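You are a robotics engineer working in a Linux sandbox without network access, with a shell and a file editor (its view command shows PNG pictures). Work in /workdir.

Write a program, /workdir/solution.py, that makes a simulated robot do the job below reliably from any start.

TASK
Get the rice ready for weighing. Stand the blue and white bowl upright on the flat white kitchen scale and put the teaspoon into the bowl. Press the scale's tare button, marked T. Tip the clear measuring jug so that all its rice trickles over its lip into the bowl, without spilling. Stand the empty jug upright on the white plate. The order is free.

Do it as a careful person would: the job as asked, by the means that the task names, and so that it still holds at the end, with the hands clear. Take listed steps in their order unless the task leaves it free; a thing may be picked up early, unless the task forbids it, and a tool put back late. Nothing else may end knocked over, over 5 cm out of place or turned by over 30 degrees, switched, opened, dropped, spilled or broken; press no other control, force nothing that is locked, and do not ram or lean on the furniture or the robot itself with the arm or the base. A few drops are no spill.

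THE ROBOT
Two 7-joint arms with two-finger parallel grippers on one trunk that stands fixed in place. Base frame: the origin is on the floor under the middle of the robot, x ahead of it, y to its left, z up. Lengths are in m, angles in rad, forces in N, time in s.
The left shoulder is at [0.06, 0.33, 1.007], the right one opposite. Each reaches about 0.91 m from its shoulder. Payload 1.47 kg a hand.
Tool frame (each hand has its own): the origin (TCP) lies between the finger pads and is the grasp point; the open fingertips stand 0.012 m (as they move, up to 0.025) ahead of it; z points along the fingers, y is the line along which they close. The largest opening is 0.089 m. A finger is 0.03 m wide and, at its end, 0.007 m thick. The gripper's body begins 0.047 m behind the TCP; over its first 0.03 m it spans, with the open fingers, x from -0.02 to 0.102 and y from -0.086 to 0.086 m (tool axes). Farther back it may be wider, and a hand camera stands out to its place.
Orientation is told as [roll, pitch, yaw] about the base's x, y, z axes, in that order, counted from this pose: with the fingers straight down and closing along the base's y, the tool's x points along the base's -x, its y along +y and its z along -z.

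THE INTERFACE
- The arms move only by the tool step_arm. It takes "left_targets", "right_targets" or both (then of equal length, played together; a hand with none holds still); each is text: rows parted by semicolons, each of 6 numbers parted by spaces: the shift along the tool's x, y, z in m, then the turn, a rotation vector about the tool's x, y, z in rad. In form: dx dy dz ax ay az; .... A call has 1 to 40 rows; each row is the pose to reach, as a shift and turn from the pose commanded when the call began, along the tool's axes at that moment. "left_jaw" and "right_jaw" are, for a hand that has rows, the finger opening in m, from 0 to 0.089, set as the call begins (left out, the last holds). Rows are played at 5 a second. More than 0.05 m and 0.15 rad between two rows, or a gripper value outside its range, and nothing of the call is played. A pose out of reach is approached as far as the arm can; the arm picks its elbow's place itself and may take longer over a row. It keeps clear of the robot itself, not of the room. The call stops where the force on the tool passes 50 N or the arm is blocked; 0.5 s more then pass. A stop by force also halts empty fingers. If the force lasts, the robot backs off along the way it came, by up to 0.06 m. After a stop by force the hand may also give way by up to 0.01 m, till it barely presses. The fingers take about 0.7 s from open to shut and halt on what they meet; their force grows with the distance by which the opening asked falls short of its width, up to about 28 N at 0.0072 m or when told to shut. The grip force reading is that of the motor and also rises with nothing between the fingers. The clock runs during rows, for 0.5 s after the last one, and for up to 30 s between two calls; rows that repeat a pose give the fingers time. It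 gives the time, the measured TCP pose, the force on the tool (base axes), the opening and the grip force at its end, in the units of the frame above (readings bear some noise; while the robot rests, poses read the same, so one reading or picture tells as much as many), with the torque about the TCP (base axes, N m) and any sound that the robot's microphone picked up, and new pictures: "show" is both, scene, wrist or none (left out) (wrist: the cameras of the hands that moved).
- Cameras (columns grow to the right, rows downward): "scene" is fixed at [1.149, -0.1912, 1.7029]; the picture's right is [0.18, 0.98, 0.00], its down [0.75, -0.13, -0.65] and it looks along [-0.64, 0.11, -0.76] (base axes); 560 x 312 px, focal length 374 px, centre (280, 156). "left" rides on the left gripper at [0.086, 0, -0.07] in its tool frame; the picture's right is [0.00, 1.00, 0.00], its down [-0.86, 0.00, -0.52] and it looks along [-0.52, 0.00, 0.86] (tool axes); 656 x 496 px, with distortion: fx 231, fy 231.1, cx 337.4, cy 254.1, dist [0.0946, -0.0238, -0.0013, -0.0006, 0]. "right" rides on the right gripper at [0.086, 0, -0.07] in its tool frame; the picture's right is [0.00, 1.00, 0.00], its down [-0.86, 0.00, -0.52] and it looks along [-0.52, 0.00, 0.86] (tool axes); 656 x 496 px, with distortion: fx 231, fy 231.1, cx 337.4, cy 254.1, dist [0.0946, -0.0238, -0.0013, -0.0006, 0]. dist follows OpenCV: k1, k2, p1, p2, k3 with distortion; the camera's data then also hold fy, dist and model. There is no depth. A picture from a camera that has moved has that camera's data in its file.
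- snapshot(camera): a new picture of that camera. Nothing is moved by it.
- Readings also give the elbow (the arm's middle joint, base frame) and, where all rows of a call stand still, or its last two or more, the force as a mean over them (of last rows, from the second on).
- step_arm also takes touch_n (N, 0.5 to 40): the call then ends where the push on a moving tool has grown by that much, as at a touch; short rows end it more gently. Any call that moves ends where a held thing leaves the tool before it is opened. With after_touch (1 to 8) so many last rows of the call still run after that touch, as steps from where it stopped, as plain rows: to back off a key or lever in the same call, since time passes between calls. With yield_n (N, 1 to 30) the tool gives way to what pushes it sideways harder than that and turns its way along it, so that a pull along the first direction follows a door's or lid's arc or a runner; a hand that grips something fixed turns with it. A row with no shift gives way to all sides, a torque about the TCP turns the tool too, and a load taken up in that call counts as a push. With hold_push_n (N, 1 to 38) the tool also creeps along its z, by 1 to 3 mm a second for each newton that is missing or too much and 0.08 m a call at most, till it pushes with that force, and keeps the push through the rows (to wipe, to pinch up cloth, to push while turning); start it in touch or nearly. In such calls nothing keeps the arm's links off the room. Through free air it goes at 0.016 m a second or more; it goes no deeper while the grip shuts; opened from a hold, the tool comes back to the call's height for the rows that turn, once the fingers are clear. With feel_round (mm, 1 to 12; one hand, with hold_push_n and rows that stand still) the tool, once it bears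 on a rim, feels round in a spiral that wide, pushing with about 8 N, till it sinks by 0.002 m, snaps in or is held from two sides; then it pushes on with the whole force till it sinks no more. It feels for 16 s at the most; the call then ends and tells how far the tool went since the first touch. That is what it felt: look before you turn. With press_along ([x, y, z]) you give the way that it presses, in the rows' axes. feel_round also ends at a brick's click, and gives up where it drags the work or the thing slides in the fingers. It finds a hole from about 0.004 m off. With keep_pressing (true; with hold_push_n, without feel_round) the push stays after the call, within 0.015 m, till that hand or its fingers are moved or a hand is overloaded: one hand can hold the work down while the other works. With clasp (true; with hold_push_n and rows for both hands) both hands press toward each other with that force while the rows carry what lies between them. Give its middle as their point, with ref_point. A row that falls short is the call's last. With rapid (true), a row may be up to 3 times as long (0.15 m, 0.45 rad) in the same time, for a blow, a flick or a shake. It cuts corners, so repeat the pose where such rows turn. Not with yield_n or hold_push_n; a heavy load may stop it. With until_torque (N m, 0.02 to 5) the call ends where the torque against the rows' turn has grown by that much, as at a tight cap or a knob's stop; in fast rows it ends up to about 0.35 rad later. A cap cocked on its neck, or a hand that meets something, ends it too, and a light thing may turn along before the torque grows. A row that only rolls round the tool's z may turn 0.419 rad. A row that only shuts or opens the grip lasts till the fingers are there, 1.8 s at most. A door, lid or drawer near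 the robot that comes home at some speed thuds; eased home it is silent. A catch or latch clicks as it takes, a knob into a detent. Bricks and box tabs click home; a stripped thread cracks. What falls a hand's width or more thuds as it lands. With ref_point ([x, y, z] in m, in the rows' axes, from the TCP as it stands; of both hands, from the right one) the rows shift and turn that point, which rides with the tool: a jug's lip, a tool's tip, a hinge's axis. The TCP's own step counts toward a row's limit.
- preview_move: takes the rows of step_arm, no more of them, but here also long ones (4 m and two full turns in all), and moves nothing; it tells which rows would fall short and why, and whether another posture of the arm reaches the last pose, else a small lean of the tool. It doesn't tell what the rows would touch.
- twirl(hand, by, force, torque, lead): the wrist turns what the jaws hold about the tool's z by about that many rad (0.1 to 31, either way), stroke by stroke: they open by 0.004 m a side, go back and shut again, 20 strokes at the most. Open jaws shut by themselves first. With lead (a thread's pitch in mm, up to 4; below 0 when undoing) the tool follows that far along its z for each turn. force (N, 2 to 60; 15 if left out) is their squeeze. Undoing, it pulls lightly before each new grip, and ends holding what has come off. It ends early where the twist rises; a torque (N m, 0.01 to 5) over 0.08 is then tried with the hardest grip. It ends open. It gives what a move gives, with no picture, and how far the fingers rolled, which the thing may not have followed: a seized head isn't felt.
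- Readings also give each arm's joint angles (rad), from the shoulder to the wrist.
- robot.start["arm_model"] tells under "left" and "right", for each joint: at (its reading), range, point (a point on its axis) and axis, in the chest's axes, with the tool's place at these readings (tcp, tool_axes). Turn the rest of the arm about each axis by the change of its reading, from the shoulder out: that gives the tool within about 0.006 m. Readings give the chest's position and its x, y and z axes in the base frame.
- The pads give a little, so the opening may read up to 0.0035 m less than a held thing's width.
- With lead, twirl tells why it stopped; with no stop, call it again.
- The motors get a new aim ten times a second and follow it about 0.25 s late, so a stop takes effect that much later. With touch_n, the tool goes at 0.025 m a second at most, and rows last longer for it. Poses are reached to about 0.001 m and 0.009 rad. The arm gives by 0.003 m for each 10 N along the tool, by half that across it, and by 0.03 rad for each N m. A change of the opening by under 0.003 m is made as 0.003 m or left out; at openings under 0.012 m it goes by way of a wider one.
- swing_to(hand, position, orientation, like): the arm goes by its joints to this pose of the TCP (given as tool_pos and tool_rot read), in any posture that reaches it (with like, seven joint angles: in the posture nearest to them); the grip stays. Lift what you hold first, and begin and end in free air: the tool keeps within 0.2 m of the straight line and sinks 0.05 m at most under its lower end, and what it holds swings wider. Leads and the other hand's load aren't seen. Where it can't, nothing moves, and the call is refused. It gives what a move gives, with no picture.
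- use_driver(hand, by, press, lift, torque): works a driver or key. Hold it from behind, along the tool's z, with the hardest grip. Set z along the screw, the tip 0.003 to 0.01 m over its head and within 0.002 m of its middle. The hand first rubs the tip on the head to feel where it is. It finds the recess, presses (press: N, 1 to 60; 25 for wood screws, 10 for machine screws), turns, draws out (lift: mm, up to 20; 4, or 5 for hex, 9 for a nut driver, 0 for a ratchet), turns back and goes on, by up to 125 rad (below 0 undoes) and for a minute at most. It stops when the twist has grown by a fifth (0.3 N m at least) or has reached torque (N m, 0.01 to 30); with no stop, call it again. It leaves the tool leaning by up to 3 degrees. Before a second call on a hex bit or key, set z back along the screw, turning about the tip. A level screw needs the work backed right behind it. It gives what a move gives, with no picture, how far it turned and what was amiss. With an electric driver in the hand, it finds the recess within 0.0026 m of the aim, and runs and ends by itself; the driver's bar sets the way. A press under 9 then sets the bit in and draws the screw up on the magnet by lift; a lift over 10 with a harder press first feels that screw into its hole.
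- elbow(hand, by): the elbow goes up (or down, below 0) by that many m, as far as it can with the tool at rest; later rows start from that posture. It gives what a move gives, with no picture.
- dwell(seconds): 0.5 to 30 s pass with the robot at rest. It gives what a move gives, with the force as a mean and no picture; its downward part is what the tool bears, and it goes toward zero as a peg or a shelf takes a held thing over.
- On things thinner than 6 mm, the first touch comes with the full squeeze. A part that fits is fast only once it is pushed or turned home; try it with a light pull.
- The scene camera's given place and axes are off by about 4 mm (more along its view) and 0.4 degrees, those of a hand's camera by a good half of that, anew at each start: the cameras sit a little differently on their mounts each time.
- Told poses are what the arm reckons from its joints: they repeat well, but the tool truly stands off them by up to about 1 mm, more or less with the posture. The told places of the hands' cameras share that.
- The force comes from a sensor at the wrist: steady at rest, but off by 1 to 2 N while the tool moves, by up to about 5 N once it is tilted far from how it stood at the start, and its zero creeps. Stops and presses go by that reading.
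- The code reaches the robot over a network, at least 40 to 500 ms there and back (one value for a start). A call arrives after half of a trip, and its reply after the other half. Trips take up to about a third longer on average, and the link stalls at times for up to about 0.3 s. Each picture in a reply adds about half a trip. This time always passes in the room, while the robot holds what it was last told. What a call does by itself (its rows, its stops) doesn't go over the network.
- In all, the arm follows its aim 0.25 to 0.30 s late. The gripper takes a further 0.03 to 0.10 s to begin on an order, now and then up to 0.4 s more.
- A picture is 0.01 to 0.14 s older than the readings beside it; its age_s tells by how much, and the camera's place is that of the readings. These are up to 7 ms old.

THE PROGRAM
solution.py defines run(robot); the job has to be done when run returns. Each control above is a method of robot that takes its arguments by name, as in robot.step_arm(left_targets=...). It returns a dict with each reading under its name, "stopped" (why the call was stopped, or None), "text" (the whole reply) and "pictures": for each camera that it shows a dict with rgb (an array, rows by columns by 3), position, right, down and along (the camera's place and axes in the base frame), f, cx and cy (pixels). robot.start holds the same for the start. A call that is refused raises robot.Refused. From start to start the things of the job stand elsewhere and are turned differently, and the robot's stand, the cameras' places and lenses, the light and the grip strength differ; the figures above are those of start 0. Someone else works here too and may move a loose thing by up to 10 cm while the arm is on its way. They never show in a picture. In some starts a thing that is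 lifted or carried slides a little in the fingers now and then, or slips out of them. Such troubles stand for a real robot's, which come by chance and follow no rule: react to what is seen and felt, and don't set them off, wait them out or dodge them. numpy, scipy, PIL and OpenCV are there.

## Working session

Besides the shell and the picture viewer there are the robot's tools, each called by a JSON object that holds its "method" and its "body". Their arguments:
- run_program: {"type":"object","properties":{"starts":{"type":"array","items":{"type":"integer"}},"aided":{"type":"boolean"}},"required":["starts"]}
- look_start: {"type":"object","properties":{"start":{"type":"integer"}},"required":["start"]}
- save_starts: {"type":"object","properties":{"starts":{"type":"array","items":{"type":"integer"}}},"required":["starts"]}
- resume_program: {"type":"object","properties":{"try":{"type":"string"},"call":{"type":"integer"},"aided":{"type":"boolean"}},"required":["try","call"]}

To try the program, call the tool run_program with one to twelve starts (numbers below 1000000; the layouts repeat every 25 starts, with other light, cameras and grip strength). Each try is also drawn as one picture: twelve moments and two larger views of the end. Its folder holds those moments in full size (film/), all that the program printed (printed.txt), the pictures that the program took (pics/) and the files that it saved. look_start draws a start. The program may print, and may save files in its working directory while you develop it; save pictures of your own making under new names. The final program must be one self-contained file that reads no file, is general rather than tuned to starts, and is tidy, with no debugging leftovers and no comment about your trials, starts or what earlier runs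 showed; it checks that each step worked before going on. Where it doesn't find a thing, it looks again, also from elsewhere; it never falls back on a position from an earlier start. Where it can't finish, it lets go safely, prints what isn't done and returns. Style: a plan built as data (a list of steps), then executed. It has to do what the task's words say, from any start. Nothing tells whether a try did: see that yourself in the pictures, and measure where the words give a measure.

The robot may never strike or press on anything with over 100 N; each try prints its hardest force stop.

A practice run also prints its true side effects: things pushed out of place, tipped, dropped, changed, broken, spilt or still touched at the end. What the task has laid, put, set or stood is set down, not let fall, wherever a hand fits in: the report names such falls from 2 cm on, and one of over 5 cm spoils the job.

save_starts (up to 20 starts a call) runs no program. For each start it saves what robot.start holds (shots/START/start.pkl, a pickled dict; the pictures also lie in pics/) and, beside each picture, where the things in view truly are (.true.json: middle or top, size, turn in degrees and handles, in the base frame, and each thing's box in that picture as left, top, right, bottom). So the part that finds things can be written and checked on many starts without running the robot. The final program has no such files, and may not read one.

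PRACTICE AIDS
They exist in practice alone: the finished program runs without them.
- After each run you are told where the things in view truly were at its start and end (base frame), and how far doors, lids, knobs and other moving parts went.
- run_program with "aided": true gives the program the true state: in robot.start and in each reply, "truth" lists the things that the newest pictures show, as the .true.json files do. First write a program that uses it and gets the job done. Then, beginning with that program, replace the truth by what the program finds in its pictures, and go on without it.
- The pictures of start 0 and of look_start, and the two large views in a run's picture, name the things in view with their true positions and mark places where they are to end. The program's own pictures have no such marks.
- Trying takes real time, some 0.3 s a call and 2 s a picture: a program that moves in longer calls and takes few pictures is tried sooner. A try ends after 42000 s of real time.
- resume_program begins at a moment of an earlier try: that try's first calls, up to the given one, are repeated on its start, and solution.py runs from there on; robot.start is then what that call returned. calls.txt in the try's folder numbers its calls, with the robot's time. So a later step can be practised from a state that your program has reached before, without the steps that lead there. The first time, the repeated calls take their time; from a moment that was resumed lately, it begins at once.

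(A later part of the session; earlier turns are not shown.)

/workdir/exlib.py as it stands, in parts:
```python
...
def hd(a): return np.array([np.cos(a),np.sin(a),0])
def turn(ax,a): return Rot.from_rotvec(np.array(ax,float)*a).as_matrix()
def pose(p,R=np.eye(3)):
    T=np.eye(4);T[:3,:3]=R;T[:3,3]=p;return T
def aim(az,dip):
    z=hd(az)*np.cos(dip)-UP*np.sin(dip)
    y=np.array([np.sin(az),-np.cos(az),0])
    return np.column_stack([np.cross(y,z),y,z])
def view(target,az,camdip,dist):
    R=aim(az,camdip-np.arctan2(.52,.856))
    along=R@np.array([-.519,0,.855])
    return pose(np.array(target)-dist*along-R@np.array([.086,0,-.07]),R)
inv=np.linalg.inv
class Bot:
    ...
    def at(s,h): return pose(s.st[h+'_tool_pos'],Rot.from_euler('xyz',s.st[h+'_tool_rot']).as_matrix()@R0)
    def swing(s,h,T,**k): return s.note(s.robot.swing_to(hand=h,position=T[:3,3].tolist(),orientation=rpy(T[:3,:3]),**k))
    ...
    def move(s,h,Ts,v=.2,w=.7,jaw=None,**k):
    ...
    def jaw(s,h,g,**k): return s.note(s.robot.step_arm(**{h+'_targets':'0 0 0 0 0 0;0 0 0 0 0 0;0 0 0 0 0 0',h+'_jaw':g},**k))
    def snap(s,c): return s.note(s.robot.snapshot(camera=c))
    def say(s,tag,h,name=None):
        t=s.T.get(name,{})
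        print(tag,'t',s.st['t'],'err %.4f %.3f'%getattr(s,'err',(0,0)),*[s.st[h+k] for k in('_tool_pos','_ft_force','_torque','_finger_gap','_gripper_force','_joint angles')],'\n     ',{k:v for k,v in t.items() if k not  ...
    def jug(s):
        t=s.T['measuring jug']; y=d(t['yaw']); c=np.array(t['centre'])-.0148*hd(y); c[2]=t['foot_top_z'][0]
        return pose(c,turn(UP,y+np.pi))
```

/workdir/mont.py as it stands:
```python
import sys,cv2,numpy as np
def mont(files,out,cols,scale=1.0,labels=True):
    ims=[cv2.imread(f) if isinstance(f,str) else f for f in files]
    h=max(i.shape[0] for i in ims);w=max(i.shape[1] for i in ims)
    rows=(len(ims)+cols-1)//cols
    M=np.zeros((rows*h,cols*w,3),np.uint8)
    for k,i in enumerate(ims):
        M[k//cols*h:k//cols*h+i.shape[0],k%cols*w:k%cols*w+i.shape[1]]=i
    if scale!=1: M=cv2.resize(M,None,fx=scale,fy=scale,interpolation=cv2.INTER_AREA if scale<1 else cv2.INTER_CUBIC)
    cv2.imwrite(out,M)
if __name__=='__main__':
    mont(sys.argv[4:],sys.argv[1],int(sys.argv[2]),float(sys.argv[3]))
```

```bash
cd /workdir; sed -e 's/\["right joints allow[^]]*\]"/[/' runs/004_start8/printed.txt | cut -c1-200
```

```text
pre 90 t 6.8 err 0.0011 0.005 [0.4884, -0.1003, 0.8698] [-1.0, -1.2, 1.2] [0.07, 0.13, 0.16] 0.036 0.1 [0.394, 0.093, 0.342, 2.601, -2.218, 0.929, 2.735] 
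      {'centre': [0.635, -0.1, 0.832], 'yaw': 180.0, 'tilt': 0, 'foot_top_z': [0.76, 0.905], 'handles': [[0.555, -0.1, 0.84]]} []
in t 10.1 err 0.0007 0.002 [0.546, -0.1003, 0.8482] [-0.7, -1.0, 1.4] [0.05, 0.16, 0.15] 0.036 0.1 [0.344, 0.276, 0.29, 2.438, -2.351, 0.935, 2.756] 
      {'centre': [0.635, -0.1, 0.832], 'yaw': 180.0, 'tilt': 0, 'foot_top_z': [0.76, 0.905], 'handles': [[0.555, -0.1, 0.84]]} []
shut t 11.6 err 0.0007 0.002 [0.5458, -0.1002, 0.8485] [-1.1, -1.1, 2.1] [0.09, 0.3, 0.11] 0.0216 27.9 [0.344, 0.276, 0.29, 2.44, -2.351, 0.935, 2.756] 
      {'centre': [0.635, -0.1, 0.833], 'yaw': -180.0, 'tilt': 0, 'foot_top_z': [0.76, 0.905], 'handles': [[0.555, -0.101, 0.84]]} []
lift t 13.5 err 0.0010 0.008 [0.5445, -0.1004, 0.8681] [-0.7, -1.2, -2.6] [0.07, 0.55, 0.16] 0.0216 27.6 [0.339, 0.211, 0.293, 2.445, -2.307, 0.883, 2.71] 
      {'centre': [0.634, -0.101, 0.849], 'yaw': 180.0, 'tilt': 2, 'foot_top_z': [0.773, 0.925], 'handles': [[0.554, -0.101, 0.859]]} []
dwell t 18.2 err 0.0010 0.008 [0.5449, -0.1006, 0.8682] [-0.6, -1.3, -2.9] [0.07, 0.52, 0.18] 0.0216 28.0 [0.337, 0.211, 0.293, 2.445, -2.309, 0.883, 2.71] 
      {'centre': [0.634, -0.101, 0.843], 'yaw': -180.0, 'tilt': 6, 'foot_top_z': [0.762, 0.925], 'handles': [[0.555, -0.101, 0.859]]} ['taken']
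STOP stopped in row 4 (right hand): the force on the tool changed by as much as was asked; the commanded pose now lies on the row's line, as far along as the tool got
down t 19.9 err 0.0180 0.005 [0.5457, -0.0996, 0.8634] [-1.4, -1.0, -1.6] [0.06, 0.37, 0.16] 0.0216 27.5 [0.34, 0.232, 0.295, 2.443, -2.323, 0.909, 2.728] 
      {'centre': [0.635, -0.1, 0.839], 'yaw': -180.0, 'tilt': 6, 'foot_top_z': [0.757, 0.92], 'handles': [[0.556, -0.1, 0.855]]} [, "stopped in row 4 (right hand): the force on the tool changed by as 
out t 24.1 err 0.0006 0.002 [0.4896, -0.1, 0.9691] [-0.6, -1.3, 1.2] [0.08, 0.14, 0.19] 0.0364 0.1 [0.363, -0.213, 0.318, 2.587, -2.019, 0.674, 2.464] 
      {'centre': [0.628, -0.1, 0.832], 'yaw': -180.0, 'tilt': 0, 'foot_top_z': [0.76, 0.905], 'handles': [[0.547, -0.1, 0.84]]} []
pre 45 t 28.9 err 0.0011 0.006 [0.5008, -0.1459, 0.8681] [-0.6, -0.6, 1.1] [-0.07, 0.1, -0.01] 0.0364 0.2 [1.695, -1.503, -1.848, 2.484, -2.813, 0.283, 1.134] 
      {'centre': [0.628, -0.1, 0.832], 'yaw': -180.0, 'tilt': 0, 'foot_top_z': [0.76, 0.905], 'handles': [[0.547, -0.1, 0.84]]} []
in t 32.2 err 0.0004 0.006 [0.5413, -0.107, 0.8486] [-0.9, -0.8, 0.9] [-0.07, 0.07, -0.03] 0.0364 0.0 [1.894, -1.604, -1.859, 2.325, -2.826, 0.346, 1.119] 
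      {'centre': [0.628, -0.1, 0.832], 'yaw': -180.0, 'tilt': 0, 'foot_top_z': [0.76, 0.905], 'handles': [[0.547, -0.1, 0.84]]} []
shut t 34.0 err 0.0004 0.006 [0.5418, -0.1064, 0.8504] [0.5, 0.7, 3.9] [-0.24, -0.11, 0.17] 0.0148 27.7 [1.894, -1.607, -1.855, 2.325, -2.833, 0.347, 1.117] 
      {'centre': [0.627, -0.12, 0.836], 'yaw': 165.0, 'tilt': 5, 'foot_top_z': [0.757, 0.915], 'handles': [[0.549, -0.1, 0.842]]} []
lift t 35.5 err 0.0022 0.017 [0.541, -0.1075, 0.8664] [-0.7, -0.6, -2.7] [0.17, 0.36, -0.02] 0.0099 28.2 [1.885, -1.576, -1.824, 2.346, -2.775, 0.349, 1.122] 
      {'centre': [0.6, -0.161, 0.845], 'yaw': 131.0, 'tilt': 6, 'foot_top_z': [0.763, 0.928], 'handles': [[0.548, -0.1, 0.857]]} []
dwell t 40.2 err 0.0022 0.017 [0.5409, -0.1074, 0.8665] [-0.7, -0.6, -3.0] [0.2, 0.34, -0.01] 0.0099 27.2 [1.885, -1.576, -1.824, 2.346, -2.775, 0.349, 1.122] 
      {'centre': [0.6, -0.161, 0.845], 'yaw': 131.0, 'tilt': 6, 'foot_top_z': [0.763, 0.928], 'handles': [[0.547, -0.1, 0.857]]} ['taken']
STOP stopped in row 7 (right hand): the force on the tool changed by as much as was asked; the commanded pose now lies on the row's line, as far along as the tool got
down t 42.5 err 0.0098 0.012 [0.5404, -0.1065, 0.8552] [-1.0, 0.0, 1.0] [0.03, -0.06, 0.01] 0.0097 28.2 [1.89, -1.597, -1.847, 2.335, -2.84, 0.349, 1.131] 
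      {'centre': [0.6, -0.16, 0.837], 'yaw': 131.0, 'tilt': 5, 'foot_top_z': [0.757, 0.916], 'handles': [[0.547, -0.1, 0.846]]} [, "stopped in row 7 (right hand): the force on the tool changed by as m
out t 47.0 err 0.0006 0.003 [0.501, -0.146, 0.9688] [-0.9, -0.4, 1.3] [-0.09, 0.09, -0.04] 0.0364 0.1 [1.637, -1.262, -1.576, 2.519, -2.47, 0.22, 1.143] 
      {'centre': [0.606, -0.163, 0.832], 'yaw': 133.0, 'tilt': 0, 'foot_top_z': [0.76, 0.905], 'handles': [[0.551, -0.105, 0.84]]} []
pre 20 t 49.4 err 0.0013 0.005 [0.4917, -0.1309, 0.869] [-0.6, -1.1, 1.0] [0.0, 0.11, 0.11] 0.0304 0.1 [1.796, -1.372, -1.772, 2.74, -3.002, 0.937, 1.644] 
      {'centre': [0.606, -0.163, 0.832], 'yaw': 133.0, 'tilt': 0, 'foot_top_z': [0.76, 0.905], 'handles': [[0.551, -0.105, 0.84]]} []
in t 52.6 err 0.0005 0.004 [0.5424, -0.1079, 0.8488] [-0.6, -0.7, 1.2] [-0.03, 0.13, 0.07] 0.0304 0.0 [1.99, -1.422, -1.822, 2.543, -3.019, 0.946, 1.649] 
      {'centre': [0.606, -0.163, 0.832], 'yaw': 133.0, 'tilt': 0, 'foot_top_z': [0.76, 0.905], 'handles': [[0.551, -0.105, 0.84]]} []
shut t 54.2 err 0.0005 0.004 [0.543, -0.1076, 0.8498] [0.8, 0.2, 3.7] [-0.39, -0.1, 0.3] 0.0127 28.6 [1.993, -1.415, -1.82, 2.543, -3.023, 0.944, 1.641] 
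      {'centre': [0.605, -0.164, 0.833], 'yaw': 132.0, 'tilt': 1, 'foot_top_z': [0.76, 0.907], 'handles': [[0.551, -0.104, 0.841]]} []
lift t 55.7 err 0.0024 0.027 [0.5424, -0.1088, 0.8662] [-0.7, -0.9, -2.9] [0.3, 0.29, 0.08] 0.0097 28.2 [1.965, -1.417, -1.773, 2.557, -2.964, 0.935, 1.642] 
      {'centre': [0.584, -0.178, 0.844], 'yaw': 115.0, 'tilt': 5, 'foot_top_z': [0.763, 0.925], 'handles': [[0.55, -0.105, 0.857]]} []
dwell t 60.4 err 0.0024 0.027 [0.5425, -0.1085, 0.8664] [-0.7, -0.8, -2.8] [0.29, 0.31, 0.06] 0.0097 27.6 [1.967, -1.417, -1.772, 2.557, -2.964, 0.935, 1.642] 
      {'centre': [0.584, -0.177, 0.844], 'yaw': 115.0, 'tilt': 5, 'foot_top_z': [0.764, 0.925], 'handles': [[0.55, -0.105, 0.857]]} ['taken']
STOP stopped in row 8 (right hand): the force on the tool changed by as much as was asked; the commanded pose now lies on the row's line, as far along as the tool got
down t 62.8 err 0.0076 0.016 [0.543, -0.1087, 0.853] [-0.4, -0.4, -0.5] [0.1, 0.12, 0.09] 0.0097 28.3 [1.984, -1.415, -1.813, 2.546, -3.019, 0.942, 1.641] 
      {'centre': [0.585, -0.178, 0.835], 'yaw': 115.0, 'tilt': 2, 'foot_top_z': [0.758, 0.911], 'handles': [[0.551, -0.105, 0.844]]} [, "stopped in row 8 (right hand): the force on the tool changed by
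out t 67.2 err 0.0003 0.006 [0.4909, -0.1303, 0.9689] [-0.5, -1.0, 1.2] [-0.01, 0.13, 0.09] 0.03 0.2 [1.702, -1.33, -1.408, 2.761, -2.59, 0.904, 1.506] 
      {'centre': [0.585, -0.177, 0.832], 'yaw': 112.0, 'tilt': 0, 'foot_top_z': [0.76, 0.905], 'handles': [[0.555, -0.102, 0.84]]} []
pre 5 t 69.2 err 0.0012 0.007 [0.4912, -0.1218, 0.8681] [-0.1, -0.9, 0.9] [0.01, 0.13, 0.11] 0.03 0.0 [1.923, -1.286, -1.738, 2.768, -2.941, 1.159, 1.789] 
      {'centre': [0.585, -0.177, 0.832], 'yaw': 112.0, 'tilt': 0, 'foot_top_z': [0.76, 0.905], 'handles': [[0.555, -0.102, 0.84]]} []
in t 72.5 err 0.0005 0.005 [0.5456, -0.105, 0.8485] [-0.7, -0.9, 1.2] [0.0, 0.15, 0.08] 0.03 0.1 [2.082, -1.318, -1.813, 2.559, -2.976, 1.103, 1.787] 
      {'centre': [0.585, -0.177, 0.832], 'yaw': 112.0, 'tilt': 0, 'foot_top_z': [0.76, 0.905], 'handles': [[0.555, -0.102, 0.84]]} []
shut t 74.2 err 0.0005 0.005 [0.5461, -0.1054, 0.8494] [-0.5, -1.1, 4.0] [-0.58, -0.04, 0.12] 0.0099 27.6 [2.086, -1.309, -1.812, 2.56, -2.971, 1.108, 1.777] 
      {'centre': [0.586, -0.177, 0.833], 'yaw': 112.0, 'tilt': 0, 'foot_top_z': [0.76, 0.906], 'handles': [[0.556, -0.103, 0.841]]} []
lift t 75.8 err 0.0009 0.024 [0.5466, -0.1058, 0.868] [-0.5, -1.1, -3.0] [0.33, 0.27, 0.09] 0.0097 28.1 [2.053, -1.314, -1.752, 2.569, -2.908, 1.087, 1.773] 
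      {'centre': [0.584, -0.177, 0.847], 'yaw': 111.0, 'tilt': 3, 'foot_top_z': [0.769, 0.925], 'handles': [[0.556, -0.103, 0.859]]} []
dwell t 80.5 err 0.0009 0.024 [0.5463, -0.1055, 0.8679] [-0.4, -1.1, -2.9] [0.33, 0.31, 0.12] 0.0097 27.7 [2.054, -1.312, -1.752, 2.571, -2.909, 1.089, 1.775] 
      {'centre': [0.584, -0.177, 0.847], 'yaw': 111.0, 'tilt': 3, 'foot_top_z': [0.769, 0.925], 'handles': [[0.556, -0.103, 0.859]]} ['taken']
STOP stopped in row 7 (right hand): the force on the tool changed by as much as was asked; the commanded pose now lies on the row's line, as far along as the tool got
down t 82.8 err 0.0074 0.006 [0.546, -0.1055, 0.8528] [-0.6, -1.2, -1.7] [0.12, 0.2, 0.07] 0.0097 27.9 [2.082, -1.312, -1.799, 2.564, -2.958, 1.115, 1.785] 
      {'centre': [0.584, -0.178, 0.834], 'yaw': 110.0, 'tilt': 2, 'foot_top_z': [0.759, 0.91], 'handles': [[0.556, -0.103, 0.844]]} [, "stopped in row 7 (right hand): the force on the tool changed by 
out t 87.2 err 0.0006 0.006 [0.4921, -0.1225, 0.969] [-0.6, -1.0, 1.1] [0.01, 0.12, 0.1] 0.0304 0.1 [1.796, -1.286, -1.367, 2.773, -2.555, 1.091, 1.609] 
      {'centre': [0.583, -0.175, 0.832], 'yaw': 111.0, 'tilt': 0, 'foot_top_z': [0.76, 0.905], 'handles': [[0.555, -0.1, 0.84]]} []
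```

View /workdir/runs/004_start8/film.png

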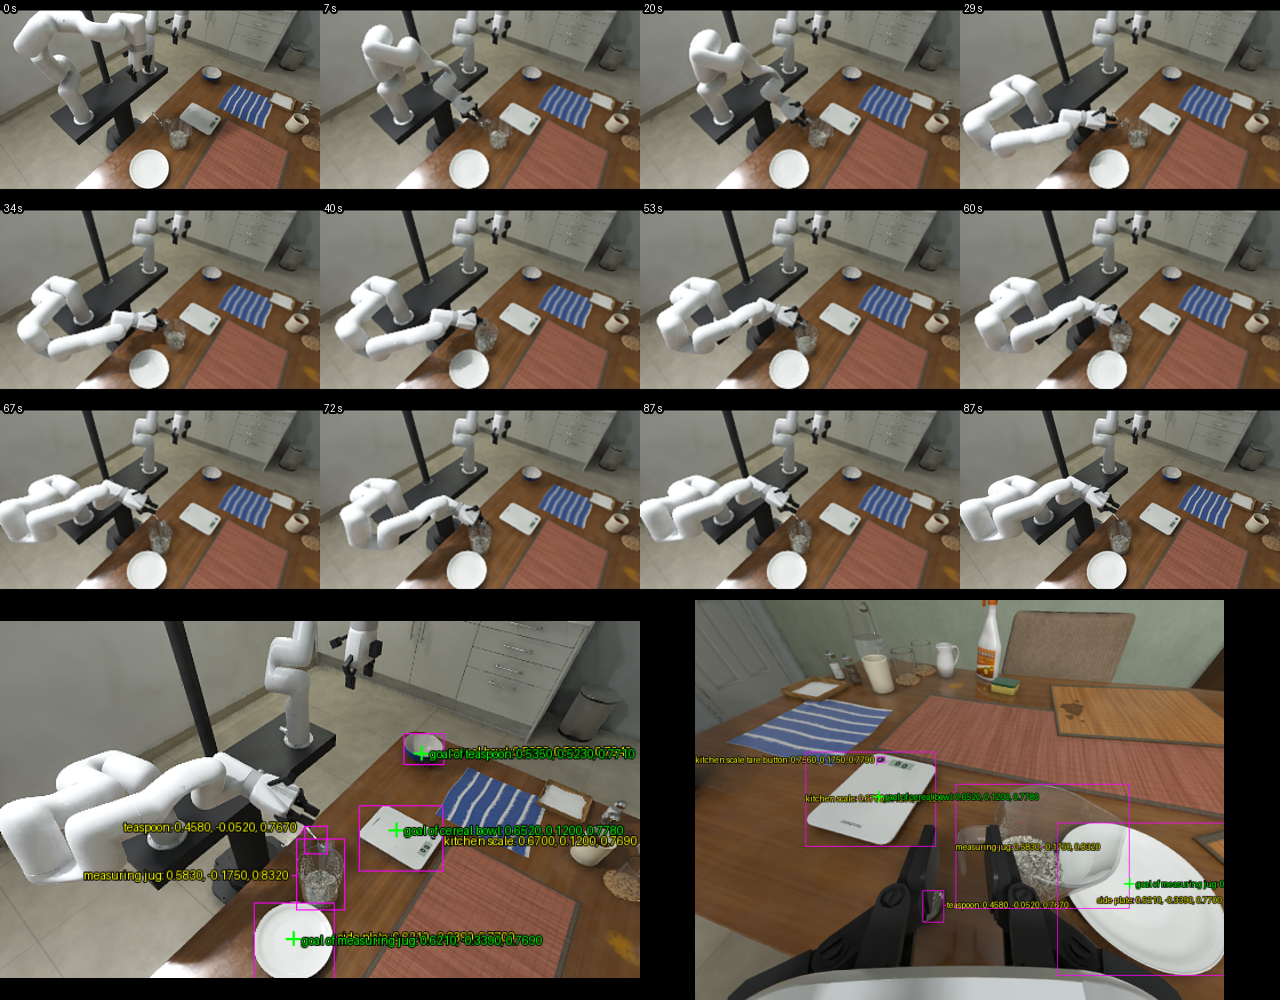

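```bash
cd /workdir; sed -i "s/('t:','left_','right_','chest')/('t:','left_','right_','chest','left joints','right joints','taken','stopped in')/" exlib.py; cat exlib.py > solution.py; cat >> solution.py <<'E'
SH={'left':np.array([.06,.33,1.007]),'right':np.array([.06,-.33,1.007])}
def azi(h,p): return np.arctan2(p[1]-SH[h][1],p[0]-SH[h][0])
def up(z): return pose([0,0,z])
def run(robot):
    b=Bot(robot)
    for h,y in(('right',-.25),('left',.3)):
        b.swing(h,view([.42,y,.76],0,d(90),.47),like=[0,-.7,0,1.6,0,.3,0]); b.snap(h); b.say('survey',h)
    pan=np.array(b.T['kitchen scale pan']['top'])
    h='left';N='cereal bowl'
    def bowl_grip(c):
        a=azi(h,c); R=aim(a,d(69))@turn([0,0,1],d(90))
        return pose(c-.0725*hd(a)+[0,0,.066],R)
    for i in range(2):
        c=np.array(b.T[N]['centre']);c[2]=.76;G=bowl_grip(c)
        b.move(h,[up(.12-.06*i)@G],jaw=.04,show='wrist'); b.say('pre',h,N)
    b.move(h,[G],v=.05,touch_n=4); b.say('in',h,N)
    b.jaw(h,0,show='wrist'); b.say('shut',h,N)
    b.move(h,[up(.04)@G],v=.08,show='wrist'); b.say('lift',h,N)
    P=bowl_grip(pan)
    b.move(h,[up(.022)@P],v=.15,show='wrist'); b.say('over',h,N)
    b.move(h,[up(-.005)@P],v=.02,touch_n=4,show='wrist'); b.say('down',h,N)
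    b.jaw(h,.03); b.move(h,[P@up(-.05),up(.1)@P@up(-.05)],show='wrist'); b.say('off',h,N)
    N='teaspoon'
    for i in range(2):
        c=np.array(b.T[N]['centre']);y=d(b.T[N]['yaw']);c[2]=.76
        S=pose(c,turn(UP,y)); G=S@pose([-.012,0,.027],aim(np.pi,d(90)))
        b.move(h,[up(.17-.11*i)@G],jaw=.03,show='wrist'); b.say('pre',h,N)
    b.move(h,[G],v=.05,touch_n=4); b.say('in',h,N)
    b.jaw(h,0,show='wrist'); b.say('shut',h,N)
    b.move(h,[up(.14)@G],v=.12,show='wrist'); b.say('lift',h,N)
    a=azi(h,pan)-d(20)
    P=pose(pan+.023*hd(a)+[0,0,.040],turn(UP,a+np.pi)@turn([0,1,0],d(31)))@inv(S)@G
    b.move(h,[up(.09)@P],show='wrist'); b.say('over',h,N)
    b.move(h,[up(.02)@P],v=.1); b.move(h,[up(-.01)@P],v=.02,touch_n=2.5,show='wrist'); b.say('down',h,N)
    b.jaw(h,.025,show='wrist'); b.say('open',h,N);b.move(h,[up(.12)@P],show='wrist'); b.say('off',h,N)
    N='kitchen scale tare button'
    t=np.array(b.T[N]['handles'][0]); 
    P=pose(t,aim(azi(h,t)-d(15),d(60))@turn([0,0,1],d(-90)))@up(-.028)
    b.move(h,[up(.13)@P,up(.02)@P],jaw=0,show='both'); b.say('pre',h,N)
    b.move(h,[up(-.01)@P],v=.02,touch_n=8,show='wrist'); b.say('press',h,N)
    b.move(h,[up(.15)@P],jaw=.089,show='wrist'); b.say('off',h,N)
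    b.move(h,[view(pan+[0,0,.08],d(-70),d(50),.42)],show='wrist'); b.say('park',h,N)
    h='right'; N='measuring jug'
    J=b.jug()
    b.move(h,[view(J[:3,3]+[0,0,.1],d(20),d(90),.28)],show='wrist')
    J=b.jug(); H=pose([-.095,0,.085],aim(d(87),d(20)))@pose([0,0,-.010]); G=J@H
    b.swing(h,up(.12)@G@up(-.08),like=[-.2,.5,0,1.8,1.3,1.5,-2.4]); b.snap(h); b.say('swing',h,N)
    J=b.jug();G=J@H
    b.move(h,[G@up(-.06)],jaw=.03,show='wrist'); b.say('pre',h,N)
    b.move(h,[G],v=.05,touch_n=4,show='wrist'); b.say('in',h,N)
    b.jaw(h,0,show='wrist'); b.say('shut',h,N)
    b.move(h,[up(.11)@G],v=.1,show='wrist'); b.say('lift',h,N)
    c=np.array(b.T['cereal bowl']['centre']);c[2]=.778+.068
    F=d(-20)
    def tip(th,back,z): return pose(c-back*hd(F)+[0,0,z],turn(UP,F)@turn([0,1,0],d(th)))@pose([-.072,0,-.14])@H
    b.move(h,[tip(0,.04,.165)],v=.15,show='wrist'); b.say('carry',h,N)
    b.move(h,[tip(30,.035,.135),tip(50,.03,.1)],w=.4,show='both'); b.say('50',h,N)
    for th,z in[(60,.075),(70,.05),(80,.03),(85,.025),(90,.02),(95,.02),(100,.02),(105,.02),(110,.02),(115,.02),(120,.02),(125,.02),(130,.02)]:
        b.move(h,[tip(th,.025,z)],w=.1,show='wrist'); b.snap('left'); b.say(f'tip {th}',h,N)
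    b.move(h,[tip(90,.025,.03),tip(50,.03,.11),tip(0,.04,.17)],w=.6,show='wrist'); b.say('back',h,N)
    pl=np.array(b.T['side plate']['centre']);pl[2]=.769
    P=pose(pl,turn(UP,d(-20)))@H
    b.move(h,[up(.11)@P,up(.02)@P],show='wrist'); b.say('plate',h,N)
    b.move(h,[up(-.01)@P],v=.02,touch_n=4,show='wrist'); b.say('down',h,N)
    b.jaw(h,.03); P=b.at(h); b.move(h,[P@up(-.07),up(.15)@P@up(-.09)],show='both'); b.say('off',h,N)
    pickle.dump(b.log,open('log.pkl','wb'))
E
```

```text
(no output)
```

{"method": "run_program", "body": {"starts": [27], "aided": true}}

```text
start 27: the program ran to its end; ended at 165 s after 67 calls; force stops 0; side effects: none; picture: runs/005_start27/film.png
truly, at the start (base frame, m): cereal bowl middle [0.524, 0.483, 0.794], turned -122.0 degrees; kitchen scale pan top [0.652, 0.07, 0.778], turned 90.0 degrees; teaspoon middle [0.503, 0.109, 0.767], turned 75.0 degrees; kitchen scale tare button middle [0.756, 0.125, 0.779], slid to -0.0 (shut 0.0, open 0.002); measuring jug middle [0.635, -0.15, 0.832], turned 180.0 degrees; side plate middle [0.617, -0.375, 0.77], turned 160.0 degrees
truly, at the end (base frame, m): cereal bowl middle [0.654, 0.069, 0.812], turned -164.0 degrees; teaspoon middle [0.672, 0.051, 0.824], turned 135.0 degrees; kitchen scale tare button middle [0.756, 0.125, 0.779], slid to -0.0 (shut 0.0, open 0.002); measuring jug middle [0.602, -0.369, 0.839], turned 160.0 degrees; side plate middle [0.617, -0.375, 0.77], turned 160.0 degrees; kitchen scale middle [0.67, 0.07, 0.769], turned 90.0 degrees; dish cloth middle [0.86, 0.389, 0.761], its own corners [[1.005, 0.548, 0.766], [0.708, 0.539, 0.761], [0.715, 0.235, 0.761], [1.018, 0.249, 0.761]], 100% lying open
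truly, parts that move: kitchen scale tare button slides from 0 (shut) to 2 (open) mm: -0 at the start, -0 to 1 on the way, -0 at the end
 err 0.0006 0.005 [0.6502, 0.0604, 1.0391] [0.5, -2.1, -7.3] [0.78, -0.13, 0.08] 0.0096 22.8 [-0.099, 0.74, 0.513, 1.525, 1.573, 1.189, -0.264] 
      {'centre': [0.606, 0.087, 0.974], 'yaw': -20.0, 'tilt': 117, 'foot_top_z': [0.864, 1.084], 'handles': [[0.646, 0.072, 1.042]]} []
tip 120 t 139.9 err 0.0008 0.004 [0.6638, 0.0561, 1.0366] [0.9, -2.2, -7.5] [0.8, -0.15, 0.14] 0.0096 23.0 [-0.098, 0.789, 0.51, 1.47, 1.573, 1.204, -0.185] 
      {'centre': [0.614, 0.084, 0.976], 'yaw': -20.0, 'tilt': 122, 'foot_top_z': [0.864, 1.087], 'handles': [[0.66, 0.068, 1.04]]} []
tip 125 t 143.1 err 0.0003 0.006 [0.6776, 0.0502, 1.0329] [0.6, -2.4, -7.5] [0.79, -0.17, 0.1] 0.0096 22.5 [-0.099, 0.84, 0.508, 1.417, 1.576, 1.218, -0.096] 
      {'centre': [0.623, 0.08, 0.977], 'yaw': -20.0, 'tilt': 127, 'foot_top_z': [0.864, 1.09], 'handles': [[0.674, 0.062, 1.037]]} []
tip 130 t 146.2 err 0.0008 0.007 [0.6911, 0.0454, 1.0282] [0.6, -2.4, -7.3] [0.74, -0.19, 0.11] 0.0096 22.6 [-0.096, 0.895, 0.506, 1.358, 1.58, 1.234, -0.023] 
      {'centre': [0.633, 0.077, 0.977], 'yaw': -20.0, 'tilt': 132, 'foot_top_z': [0.864, 1.09], 'handles': [[0.688, 0.057, 1.032]]} []
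back t 152.2 err 0.0015 0.009 [0.4558, 0.1302, 0.9633] [0.2, -1.3, -5.3] [0.58, -0.06, 0.11] 0.0096 23.3 [0.213, 0.182, 0.606, 2.166, 2.384, 0.445, -2.669] 
      {'centre': [0.535, 0.112, 0.945], 'yaw': 160.0, 'tilt': 2, 'foot_top_z': [0.869, 1.021], 'handles': [[0.459, 0.139, 0.955]]} []
plate t 156.8 err 0.0011 0.004 [0.5236, -0.3519, 0.8767] [-0.1, -1.1, -4.9] [0.53, -0.05, 0.06] 0.0096 23.0 [-0.513, 0.337, -0.016, 2.232, 1.278, 1.353, -2.562] 
      {'centre': [0.602, -0.37, 0.858], 'yaw': 160.0, 'tilt': 2, 'foot_top_z': [0.782, 0.934], 'handles': [[0.527, -0.343, 0.869]]} []
STOP stopped in row 9 (right hand): the force on the tool changed by as much as was asked; the commanded pose now lies on the row's line, as far along as the tool got
down t 159.7 err 0.0099 0.013 [0.5243, -0.3508, 0.8573] [-0.2, -1.2, -3.9] [0.52, -0.16, 0.11] 0.0096 22.6 [-0.51, 0.38, -0.01, 2.232, 1.302, 1.328, -2.613] 
      {'centre': [0.603, -0.37, 0.84], 'yaw': 160.0, 'tilt': 1, 'foot_top_z': [0.765, 0.915], 'handles': [[0.528, -0.342, 0.849]]} []
off t 164.2 err 0.0016 0.003 [0.4908, -0.4295, 1.0385] [0.1, -0.9, -3.8] [0.56, -0.21, 0.07] 0.03 0.0 [-0.632, 0.068, -0.127, 2.098, 1.093, 1.648, -2.251] 
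      {'centre': [0.602, -0.369, 0.839], 'yaw': 160.0, 'tilt': 0, 'foot_top_z': [0.766, 0.911], 'handles': [[0.527, -0.342, 0.846]]} []
```

```bash
cd /workdir; sed -e "s/, 'handles'.*}//; s/'//g" runs/005_start27/printed.txt | cut -c1-180 | head -76; ls runs/005_start27/pics/*.png | xargs -n1 basename | tr '\n' ' '
```

```text
survey t 3.5 err 0.0000 0.000 [0.3823, -0.2498, 1.1254] [0.8, 0.5, 0.8] [-0.08, 0.17, -0.03] 0.0888 0.0 [-0.478, -1.087, 0.464, 2.475, 0.522, 1.159, -0.213] 
      {} []
survey t 7.5 err 0.0000 0.000 [0.3829, 0.3002, 1.1253] [-0.3, -0.3, -0.3] [0.03, -0.07, 0.02] 0.0888 0.1 [-0.529, -1.066, 0.365, 2.503, 0.501, 1.152, -0.342] 
      {} []
pre t 11.5 err 0.0005 0.008 [0.4549, 0.4607, 0.9462] [0.2, -0.1, -0.5] [0.01, 0.0, 0.0] 0.0399 0.0 [-0.426, -0.386, 0.11, 2.613, 0.068, 0.55, -1.623] 
      {centre: [0.524, 0.483, 0.794], yaw: -122.0, tilt: 0, foot_top_z: [0.76, 0.828]} []
pre t 13.5 err 0.0010 0.006 [0.4545, 0.4602, 0.8868] [-0.9, 0.3, 0.3] [-0.04, -0.11, -0.03] 0.0399 0.0 [-0.417, -0.255, 0.108, 2.705, 0.065, 0.319, -1.618] 
      {centre: [0.524, 0.483, 0.794], yaw: -122.0, tilt: 0, foot_top_z: [0.76, 0.828]} []
in t 17.3 err 0.0005 0.005 [0.4551, 0.4598, 0.8258] [-0.2, 0.0, -0.2] [0.0, -0.04, -0.01] 0.0399 0.1 [-0.403, -0.056, 0.096, 2.742, 0.068, 0.086, -1.623] 
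      {centre: [0.524, 0.483, 0.794], yaw: -122.0, tilt: 0, foot_top_z: [0.76, 0.828]} []
shut t 20.1 err 0.0005 0.005 [0.4551, 0.4603, 0.8259] [0.0, 0.0, -0.4] [-0.07, 0.21, 0.0] 0.0129 22.9 [-0.408, -0.056, 0.098, 2.733, 0.056, 0.106, -1.614] 
      {centre: [0.527, 0.484, 0.797], yaw: -122.0, tilt: 2, foot_top_z: [0.76, 0.834]} []
lift t 23.0 err 0.0006 0.006 [0.4548, 0.4605, 0.8655] [0.0, 0.4, -3.8] [-0.1, 0.19, -0.01] 0.0129 22.8 [-0.407, -0.192, 0.098, 2.723, 0.047, 0.237, -1.604] 
      {centre: [0.527, 0.484, 0.838], yaw: -122.0, tilt: 2, foot_top_z: [0.8, 0.876]} []
over t 27.2 err 0.0017 0.003 [0.586, 0.0994, 0.8676] [-0.3, 0.2, -3.4] [0.09, 0.14, 0.01] 0.0129 22.9 [-0.058, 0.305, 0.468, 2.135, -0.323, 0.377, -1.337] 
      {centre: [0.656, 0.069, 0.839], yaw: -164.0, tilt: 2, foot_top_z: [0.801, 0.878]} []
STOP stopped in row 10 (left hand): the force on the tool changed by as much as was asked; the commanded pose now lies on the rows line, as far along as the tool got
down t 30.6 err 0.0023 0.008 [0.5859, 0.0987, 0.8412] [-0.4, 0.2, -2.1] [0.08, 0.12, 0.02] 0.0129 23.2 [-0.017, 0.361, 0.417, 2.143, -0.393, 0.316, -1.288] 
      {centre: [0.655, 0.068, 0.813], yaw: -164.0, tilt: 2, foot_top_z: [0.775, 0.852]} []
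off t 34.6 err 0.0007 0.006 [0.5686, 0.1061, 0.9907] [-0.3, -0.2, -0.3] [0.03, -0.09, 0.02] 0.0297 0.0 [-0.157, 0.037, 0.578, 2.063, -0.033, 0.684, -1.543] 
      {centre: [0.656, 0.067, 0.812], yaw: -164.0, tilt: 0, foot_top_z: [0.778, 0.846]} []
pre t 36.8 err 0.0003 0.005 [0.5001, 0.0973, 0.9568] [-0.5, -0.3, 0.1] [0.04, -0.07, 0.01] 0.0297 0.1 [-0.091, 0.119, 0.602, 1.955, -0.077, 1.086, -1.288] 
      {centre: [0.503, 0.109, 0.767], yaw: 75.0, tilt: 0, foot_top_z: [0.76, 0.774] []
pre t 39.0 err 0.0004 0.004 [0.4995, 0.0974, 0.8471] [-0.5, 0.1, 0.0] [-0.01, -0.09, 0.01] 0.0297 0.0 [-0.049, 0.291, 0.557, 2.093, -0.206, 0.813, -1.199] 
      {centre: [0.503, 0.109, 0.767], yaw: 75.0, tilt: 0, foot_top_z: [0.76, 0.774] []
in t 42.7 err 0.0011 0.003 [0.5001, 0.0985, 0.7872] [-0.3, -0.1, -0.3] [0.01, -0.05, 0.01] 0.0297 0.0 [0.0, 0.417, 0.496, 2.121, -0.316, 0.675, -1.124] 
      {centre: [0.503, 0.109, 0.767], yaw: 75.0, tilt: 0, foot_top_z: [0.76, 0.774] []
shut t 44.6 err 0.0011 0.003 [0.5004, 0.0986, 0.7869] [-0.4, 0.2, -0.3] [-0.01, -0.06, 0.01] 0.0076 22.7 [0.0, 0.419, 0.494, 2.121, -0.318, 0.675, -1.124] 
      {centre: [0.503, 0.109, 0.767], yaw: 75.0, tilt: 0, foot_top_z: [0.76, 0.774] []
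lift t 47.3 err 0.0009 0.003 [0.4996, 0.0966, 0.9274] [-0.4, -0.3, -0.7] [0.03, -0.06, 0.0] 0.0076 22.7 [-0.07, 0.159, 0.585, 1.997, -0.105, 1.018, -1.267] 
      {centre: [0.502, 0.107, 0.908], yaw: 75.0, tilt: 0, foot_top_z: [0.901, 0.915] []
over t 50.7 err 0.0006 0.006 [0.6659, 0.0567, 0.9379] [-0.4, -0.2, -0.7] [0.01, -0.12, 0.04] 0.0076 23.1 [0.017, 0.415, 0.415, 1.834, 0.099, 0.417, -0.482] 
      {centre: [0.667, 0.056, 0.915], yaw: 136.0, tilt: 32, foot_top_z: [0.873, 0.958] []
STOP stopped in row 8 (left hand): the force on the tool changed by as much as was asked; the commanded pose now lies on the rows line, as far along as the tool got
down t 55.6 err 0.0102 0.004 [0.6659, 0.0564, 0.8475] [-0.2, 0.0, 0.5] [-0.05, -0.12, 0.02] 0.0076 23.3 [0.044, 0.574, 0.391, 1.885, 0.072, 0.216, -0.504] 
      {centre: [0.666, 0.056, 0.827], yaw: 136.0, tilt: 27, foot_top_z: [0.789, 0.865] []
open t 58.0 err 0.0102 0.004 [0.6659, 0.0565, 0.8475] [-0.7, 0.3, -0.1] [-0.03, -0.12, 0.03] 0.0248 0.1 [0.035, 0.576, 0.398, 1.883, 0.072, 0.222, -0.515] 
      {centre: [0.672, 0.051, 0.824], yaw: 135.0, tilt: 33, foot_top_z: [0.779, 0.869] []
off t 60.1 err 0.0010 0.003 [0.6662, 0.0575, 0.9678] [-0.4, -0.5, -0.2] [0.05, -0.1, 0.06] 0.0248 0.1 [0.007, 0.375, 0.426, 1.796, 0.103, 0.497, -0.473] 
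      {centre: [0.672, 0.051, 0.824], yaw: 135.0, tilt: 33, foot_top_z: [0.779, 0.869] []
pre t 64.8 err 0.0008 0.009 [0.7435, 0.1327, 0.8249] [0.3, 0.0, 0.2] [0.0, 0.01, 0.0] 0.0 18.6 [0.239, 0.714, 0.044, 1.637, 0.353, 0.307, 0.983] 
      {centre: [0.756, 0.125, 0.779] []
STOP stopped in row 10 (left hand): the force on the tool changed by as much as was asked; the commanded pose now lies on the rows line, as far along as the tool got
press t 68.3 err 0.0078 0.004 [0.7444, 0.1319, 0.803] [-1.5, -0.1, 2.5] [0.02, -0.1, 0.03] 0.0 18.9 [0.213, 0.761, 0.08, 1.632, 0.372, 0.264, 0.942] 
      {centre: [0.756, 0.125, 0.778] [heard: click]
off t 70.7 err 0.0017 0.004 [0.7429, 0.1319, 0.9541] [-0.6, -0.2, -0.1] [0.03, -0.1, 0.03] 0.0884 0.1 [0.279, 0.518, -0.026, 1.567, 0.29, 0.571, 1.072] 
      {centre: [0.756, 0.125, 0.779] []
park t 75.4 err 0.0006 0.009 [0.5726, 0.2874, 1.0753] [-0.3, 0.4, -0.2] [-0.05, -0.09, 0.03] 0.0884 0.1 [-0.75, 0.051, 0.394, 2.061, 1.274, 1.401, -2.082] 
      {centre: [0.756, 0.125, 0.779] []
swing t 82.0 err 0.0007 0.004 [0.55, -0.2345, 0.9955] [-0.2, -1.5, -4.2] [0.68, -0.05, -0.02] 0.0888 0.0 [-0.422, 0.241, 0.168, 2.011, 1.145, 1.484, -2.264] 
      {centre: [0.635, -0.15, 0.832], yaw: 180.0, tilt: 0, foot_top_z: [0.76, 0.905] []
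pre t 84.9 err 0.0005 0.008 [0.5512, -0.2157, 0.8694] [-0.1, -1.4, -4.0] [0.64, -0.04, 0.01] 0.03 0.0 [-0.375, 0.485, 0.183, 2.035, 1.175, 1.318, -2.485] 
      {centre: [0.635, -0.15, 0.832], yaw: 180.0, tilt: 0, foot_top_z: [0.76, 0.905] []
in t 88.6 err 0.0004 0.005 [0.5545, -0.1595, 0.8481] [0.0, -1.6, -4.1] [0.68, -0.04, 0.01] 0.03 0.0 [-0.3, 0.525, 0.243, 2.056, 1.271, 1.197, -2.513] 
      {centre: [0.635, -0.15, 0.832], yaw: 180.0, tilt: 0, foot_top_z: [0.76, 0.905] []
shut t 90.8 err 0.0004 0.005 [0.5552, -0.1601, 0.8487] [0.8, -1.3, -1.8] [0.64, -0.66, 0.0] 0.0099 22.9 [-0.302, 0.522, 0.243, 2.059, 1.278, 1.194, -2.534] 
      {centre: [0.636, -0.15, 0.833], yaw: -180.0, tilt: 0, foot_top_z: [0.76, 0.906] []
lift t 93.6 err 0.0016 0.022 [0.5558, -0.1595, 0.9578] [0.2, -1.3, -8.4] [0.65, 0.33, 0.03] 0.0096 22.8 [-0.323, 0.295, 0.251, 2.058, 1.236, 1.312, -2.283] 
      {centre: [0.636, -0.149, 0.938], yaw: -180.0, tilt: 4, foot_top_z: [0.859, 1.016] []
carry t 98.1 err 0.0016 0.010 [0.4574, 0.1312, 0.9596] [0.0, -0.9, -7.6] [0.61, 0.16, 0.07] 0.0096 23.0 [0.204, 0.197, 0.614, 2.162, 2.431, 0.449, -2.723] 
      {centre: [0.536, 0.112, 0.941], yaw: 160.0, tilt: 2, foot_top_z: [0.865, 1.017] []
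50 t 102.1 err 0.0011 0.006 [0.4854, 0.1206, 1.0414] [-0.1, -1.8, -8.5] [0.73, 0.03, 0.03] 0.0096 22.8 [0.012, 0.161, 0.621, 2.077, 1.754, 0.778, -1.309] 
      {centre: [0.524, 0.117, 0.968], yaw: 160.0, tilt: 52, foot_top_z: [0.855, 1.081] []
tip 60 t 106.5 err 0.0016 0.004 [0.5053, 0.1133, 1.0397] [-0.2, -1.3, -8.7] [0.75, 0.02, 0.03] 0.0096 23.4 [-0.014, 0.236, 0.599, 2.021, 1.7, 0.859, -1.147] 
      {centre: [0.53, 0.114, 0.961], yaw: 160.0, tilt: 62, foot_top_z: [0.85, 1.071] []
tip 70 t 110.4 err 0.0007 0.008 [0.5283, 0.1049, 1.0352] [0.0, -1.6, -9.0] [0.69, -0.02, 0.03] 0.0096 22.4 [-0.038, 0.326, 0.574, 1.953, 1.653, 0.934, -0.995] 
      {centre: [0.541, 0.11, 0.953], yaw: 159.0, tilt: 72, foot_top_z: [0.848, 1.058] []
tip 80 t 114.4 err 0.0008 0.007 [0.5523, 0.0953, 1.0323] [0.1, -2.0, -9.2] [0.75, -0.11, 0.03] 0.0096 22.8 [-0.061, 0.419, 0.555, 1.88, 1.63, 1.007, -0.867] 
      {centre: [0.552, 0.106, 0.949], yaw: 161.0, tilt: 82, foot_top_z: [0.853, 1.045] []
tip 85 t 117.6 err 0.0004 0.005 [0.5652, 0.0917, 1.0334] [0.2, -1.6, -9.2] [0.73, -0.14, 0.02] 0.0096 22.8 [-0.068, 0.464, 0.548, 1.834, 1.613, 1.038, -0.773] 
      {centre: [0.557, 0.105, 0.951], yaw: 159.0, tilt: 87, foot_top_z: [0.861, 1.041] []
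tip 90 t 120.8 err 0.0004 0.004 [0.5792, 0.0863, 1.0337] [0.4, -2.0, -9.6] [0.79, -0.14, 0.04] 0.0096 23.0 [-0.077, 0.511, 0.538, 1.785, 1.597, 1.07, -0.7] 
      {centre: [0.565, 0.102, 0.953], yaw: -22.0, tilt: 92, foot_top_z: [0.864, 1.042] []
tip 95 t 123.9 err 0.0007 0.003 [0.5923, 0.0815, 1.0368] [0.4, -2.2, -9.5] [0.75, -0.18, 0.06] 0.0096 22.9 [-0.082, 0.553, 0.532, 1.737, 1.585, 1.1, -0.604] 
      {centre: [0.571, 0.1, 0.958], yaw: -20.0, tilt: 97, foot_top_z: [0.863, 1.053] []
tip 100 t 127.1 err 0.0010 0.005 [0.6063, 0.0769, 1.04] [0.2, -2.0, -9.1] [0.75, -0.17, 0.03] 0.0096 22.4 [-0.089, 0.593, 0.527, 1.689, 1.583, 1.121, -0.524] 
000_left.png 000_right.png 000_scene.png 002_right.png 005_left.png 006_left.png 007_left.png 010_left.png 012_left.png 013_left.png 015_left.png 018_left.png 019_left.png 020_left.png 023_left.png 025_left.png 026_left.png 029_left.png 030_left.png 032_left.png 033_left.png 033_scene.png 034_left.png 035_left.png 037_left.png 038_right.png 041_right.png 042_right.png 044_right.png 045_right.png 047_right.png 048_right.png 050_right.png 050_scene.png 051_right.png 052_left.png 053_right.png 055_left.png 056_right.png 057_left.png 058_right.png 060_left.png 061_right.png 062_left.png 063_right.png 065_left.png 066_right.png 067_left.png 068_right.png 069_left.png 071_right.png 072_left.png 073_right.png 074_left.png 075_right.png 077_left.png 078_right.png 079_left.png 080_right.png 081_left.png 082_right.png 084_right.png 085_right.png 088_right.png 088_scene.png 
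```

View /workdir/runs/005_start27/film.png

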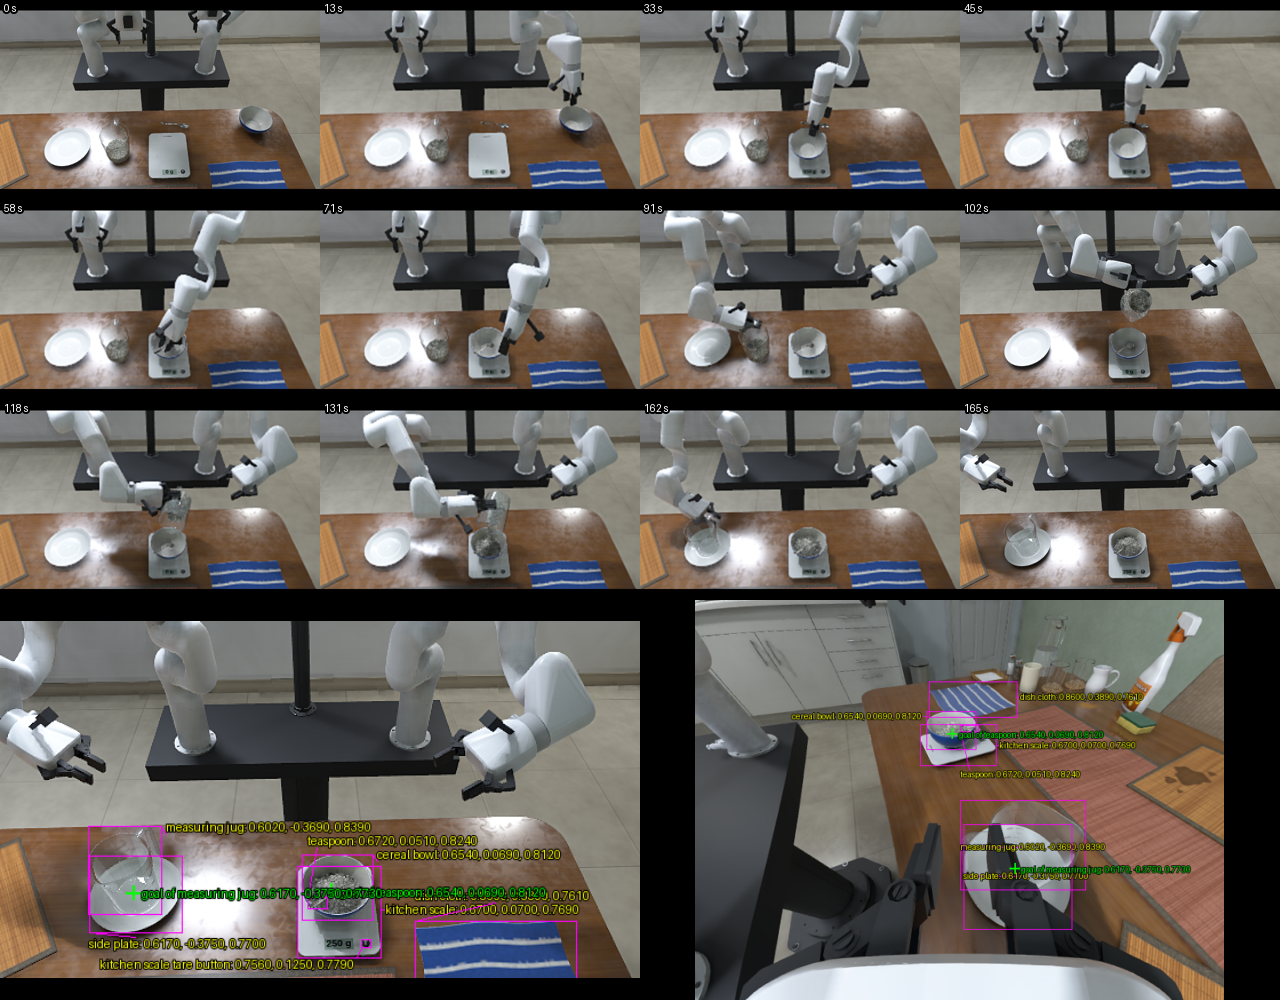

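```bash
cd /workdir; python3 - <<'E'
from mont import mont
import cv2
p='runs/005_start27/pics/'
ims=[cv2.imread(p+f'{n:03d}_left.png')[90:330,200:520] for n in(55,57,60,62,65,67,69,72,74,77,79,81)]
ims=[cv2.resize(i,None,fx=1.5,fy=1.5,interpolation=cv2.INTER_CUBIC) for i in ims]
mont(ims,'v/a.png',4)
mont([p+f for f in '002_right.png 005_left.png 007_left.png 012_left.png 018_left.png 019_left.png 020_left.png 025_left.png 032_left.png 033_left.png 041_right.png 042_right.png 047_right.png 048_right.png 066_right.png 078_right.png'.split()],'v/b.png',4,.75)
E
```

```text
(no output)
```

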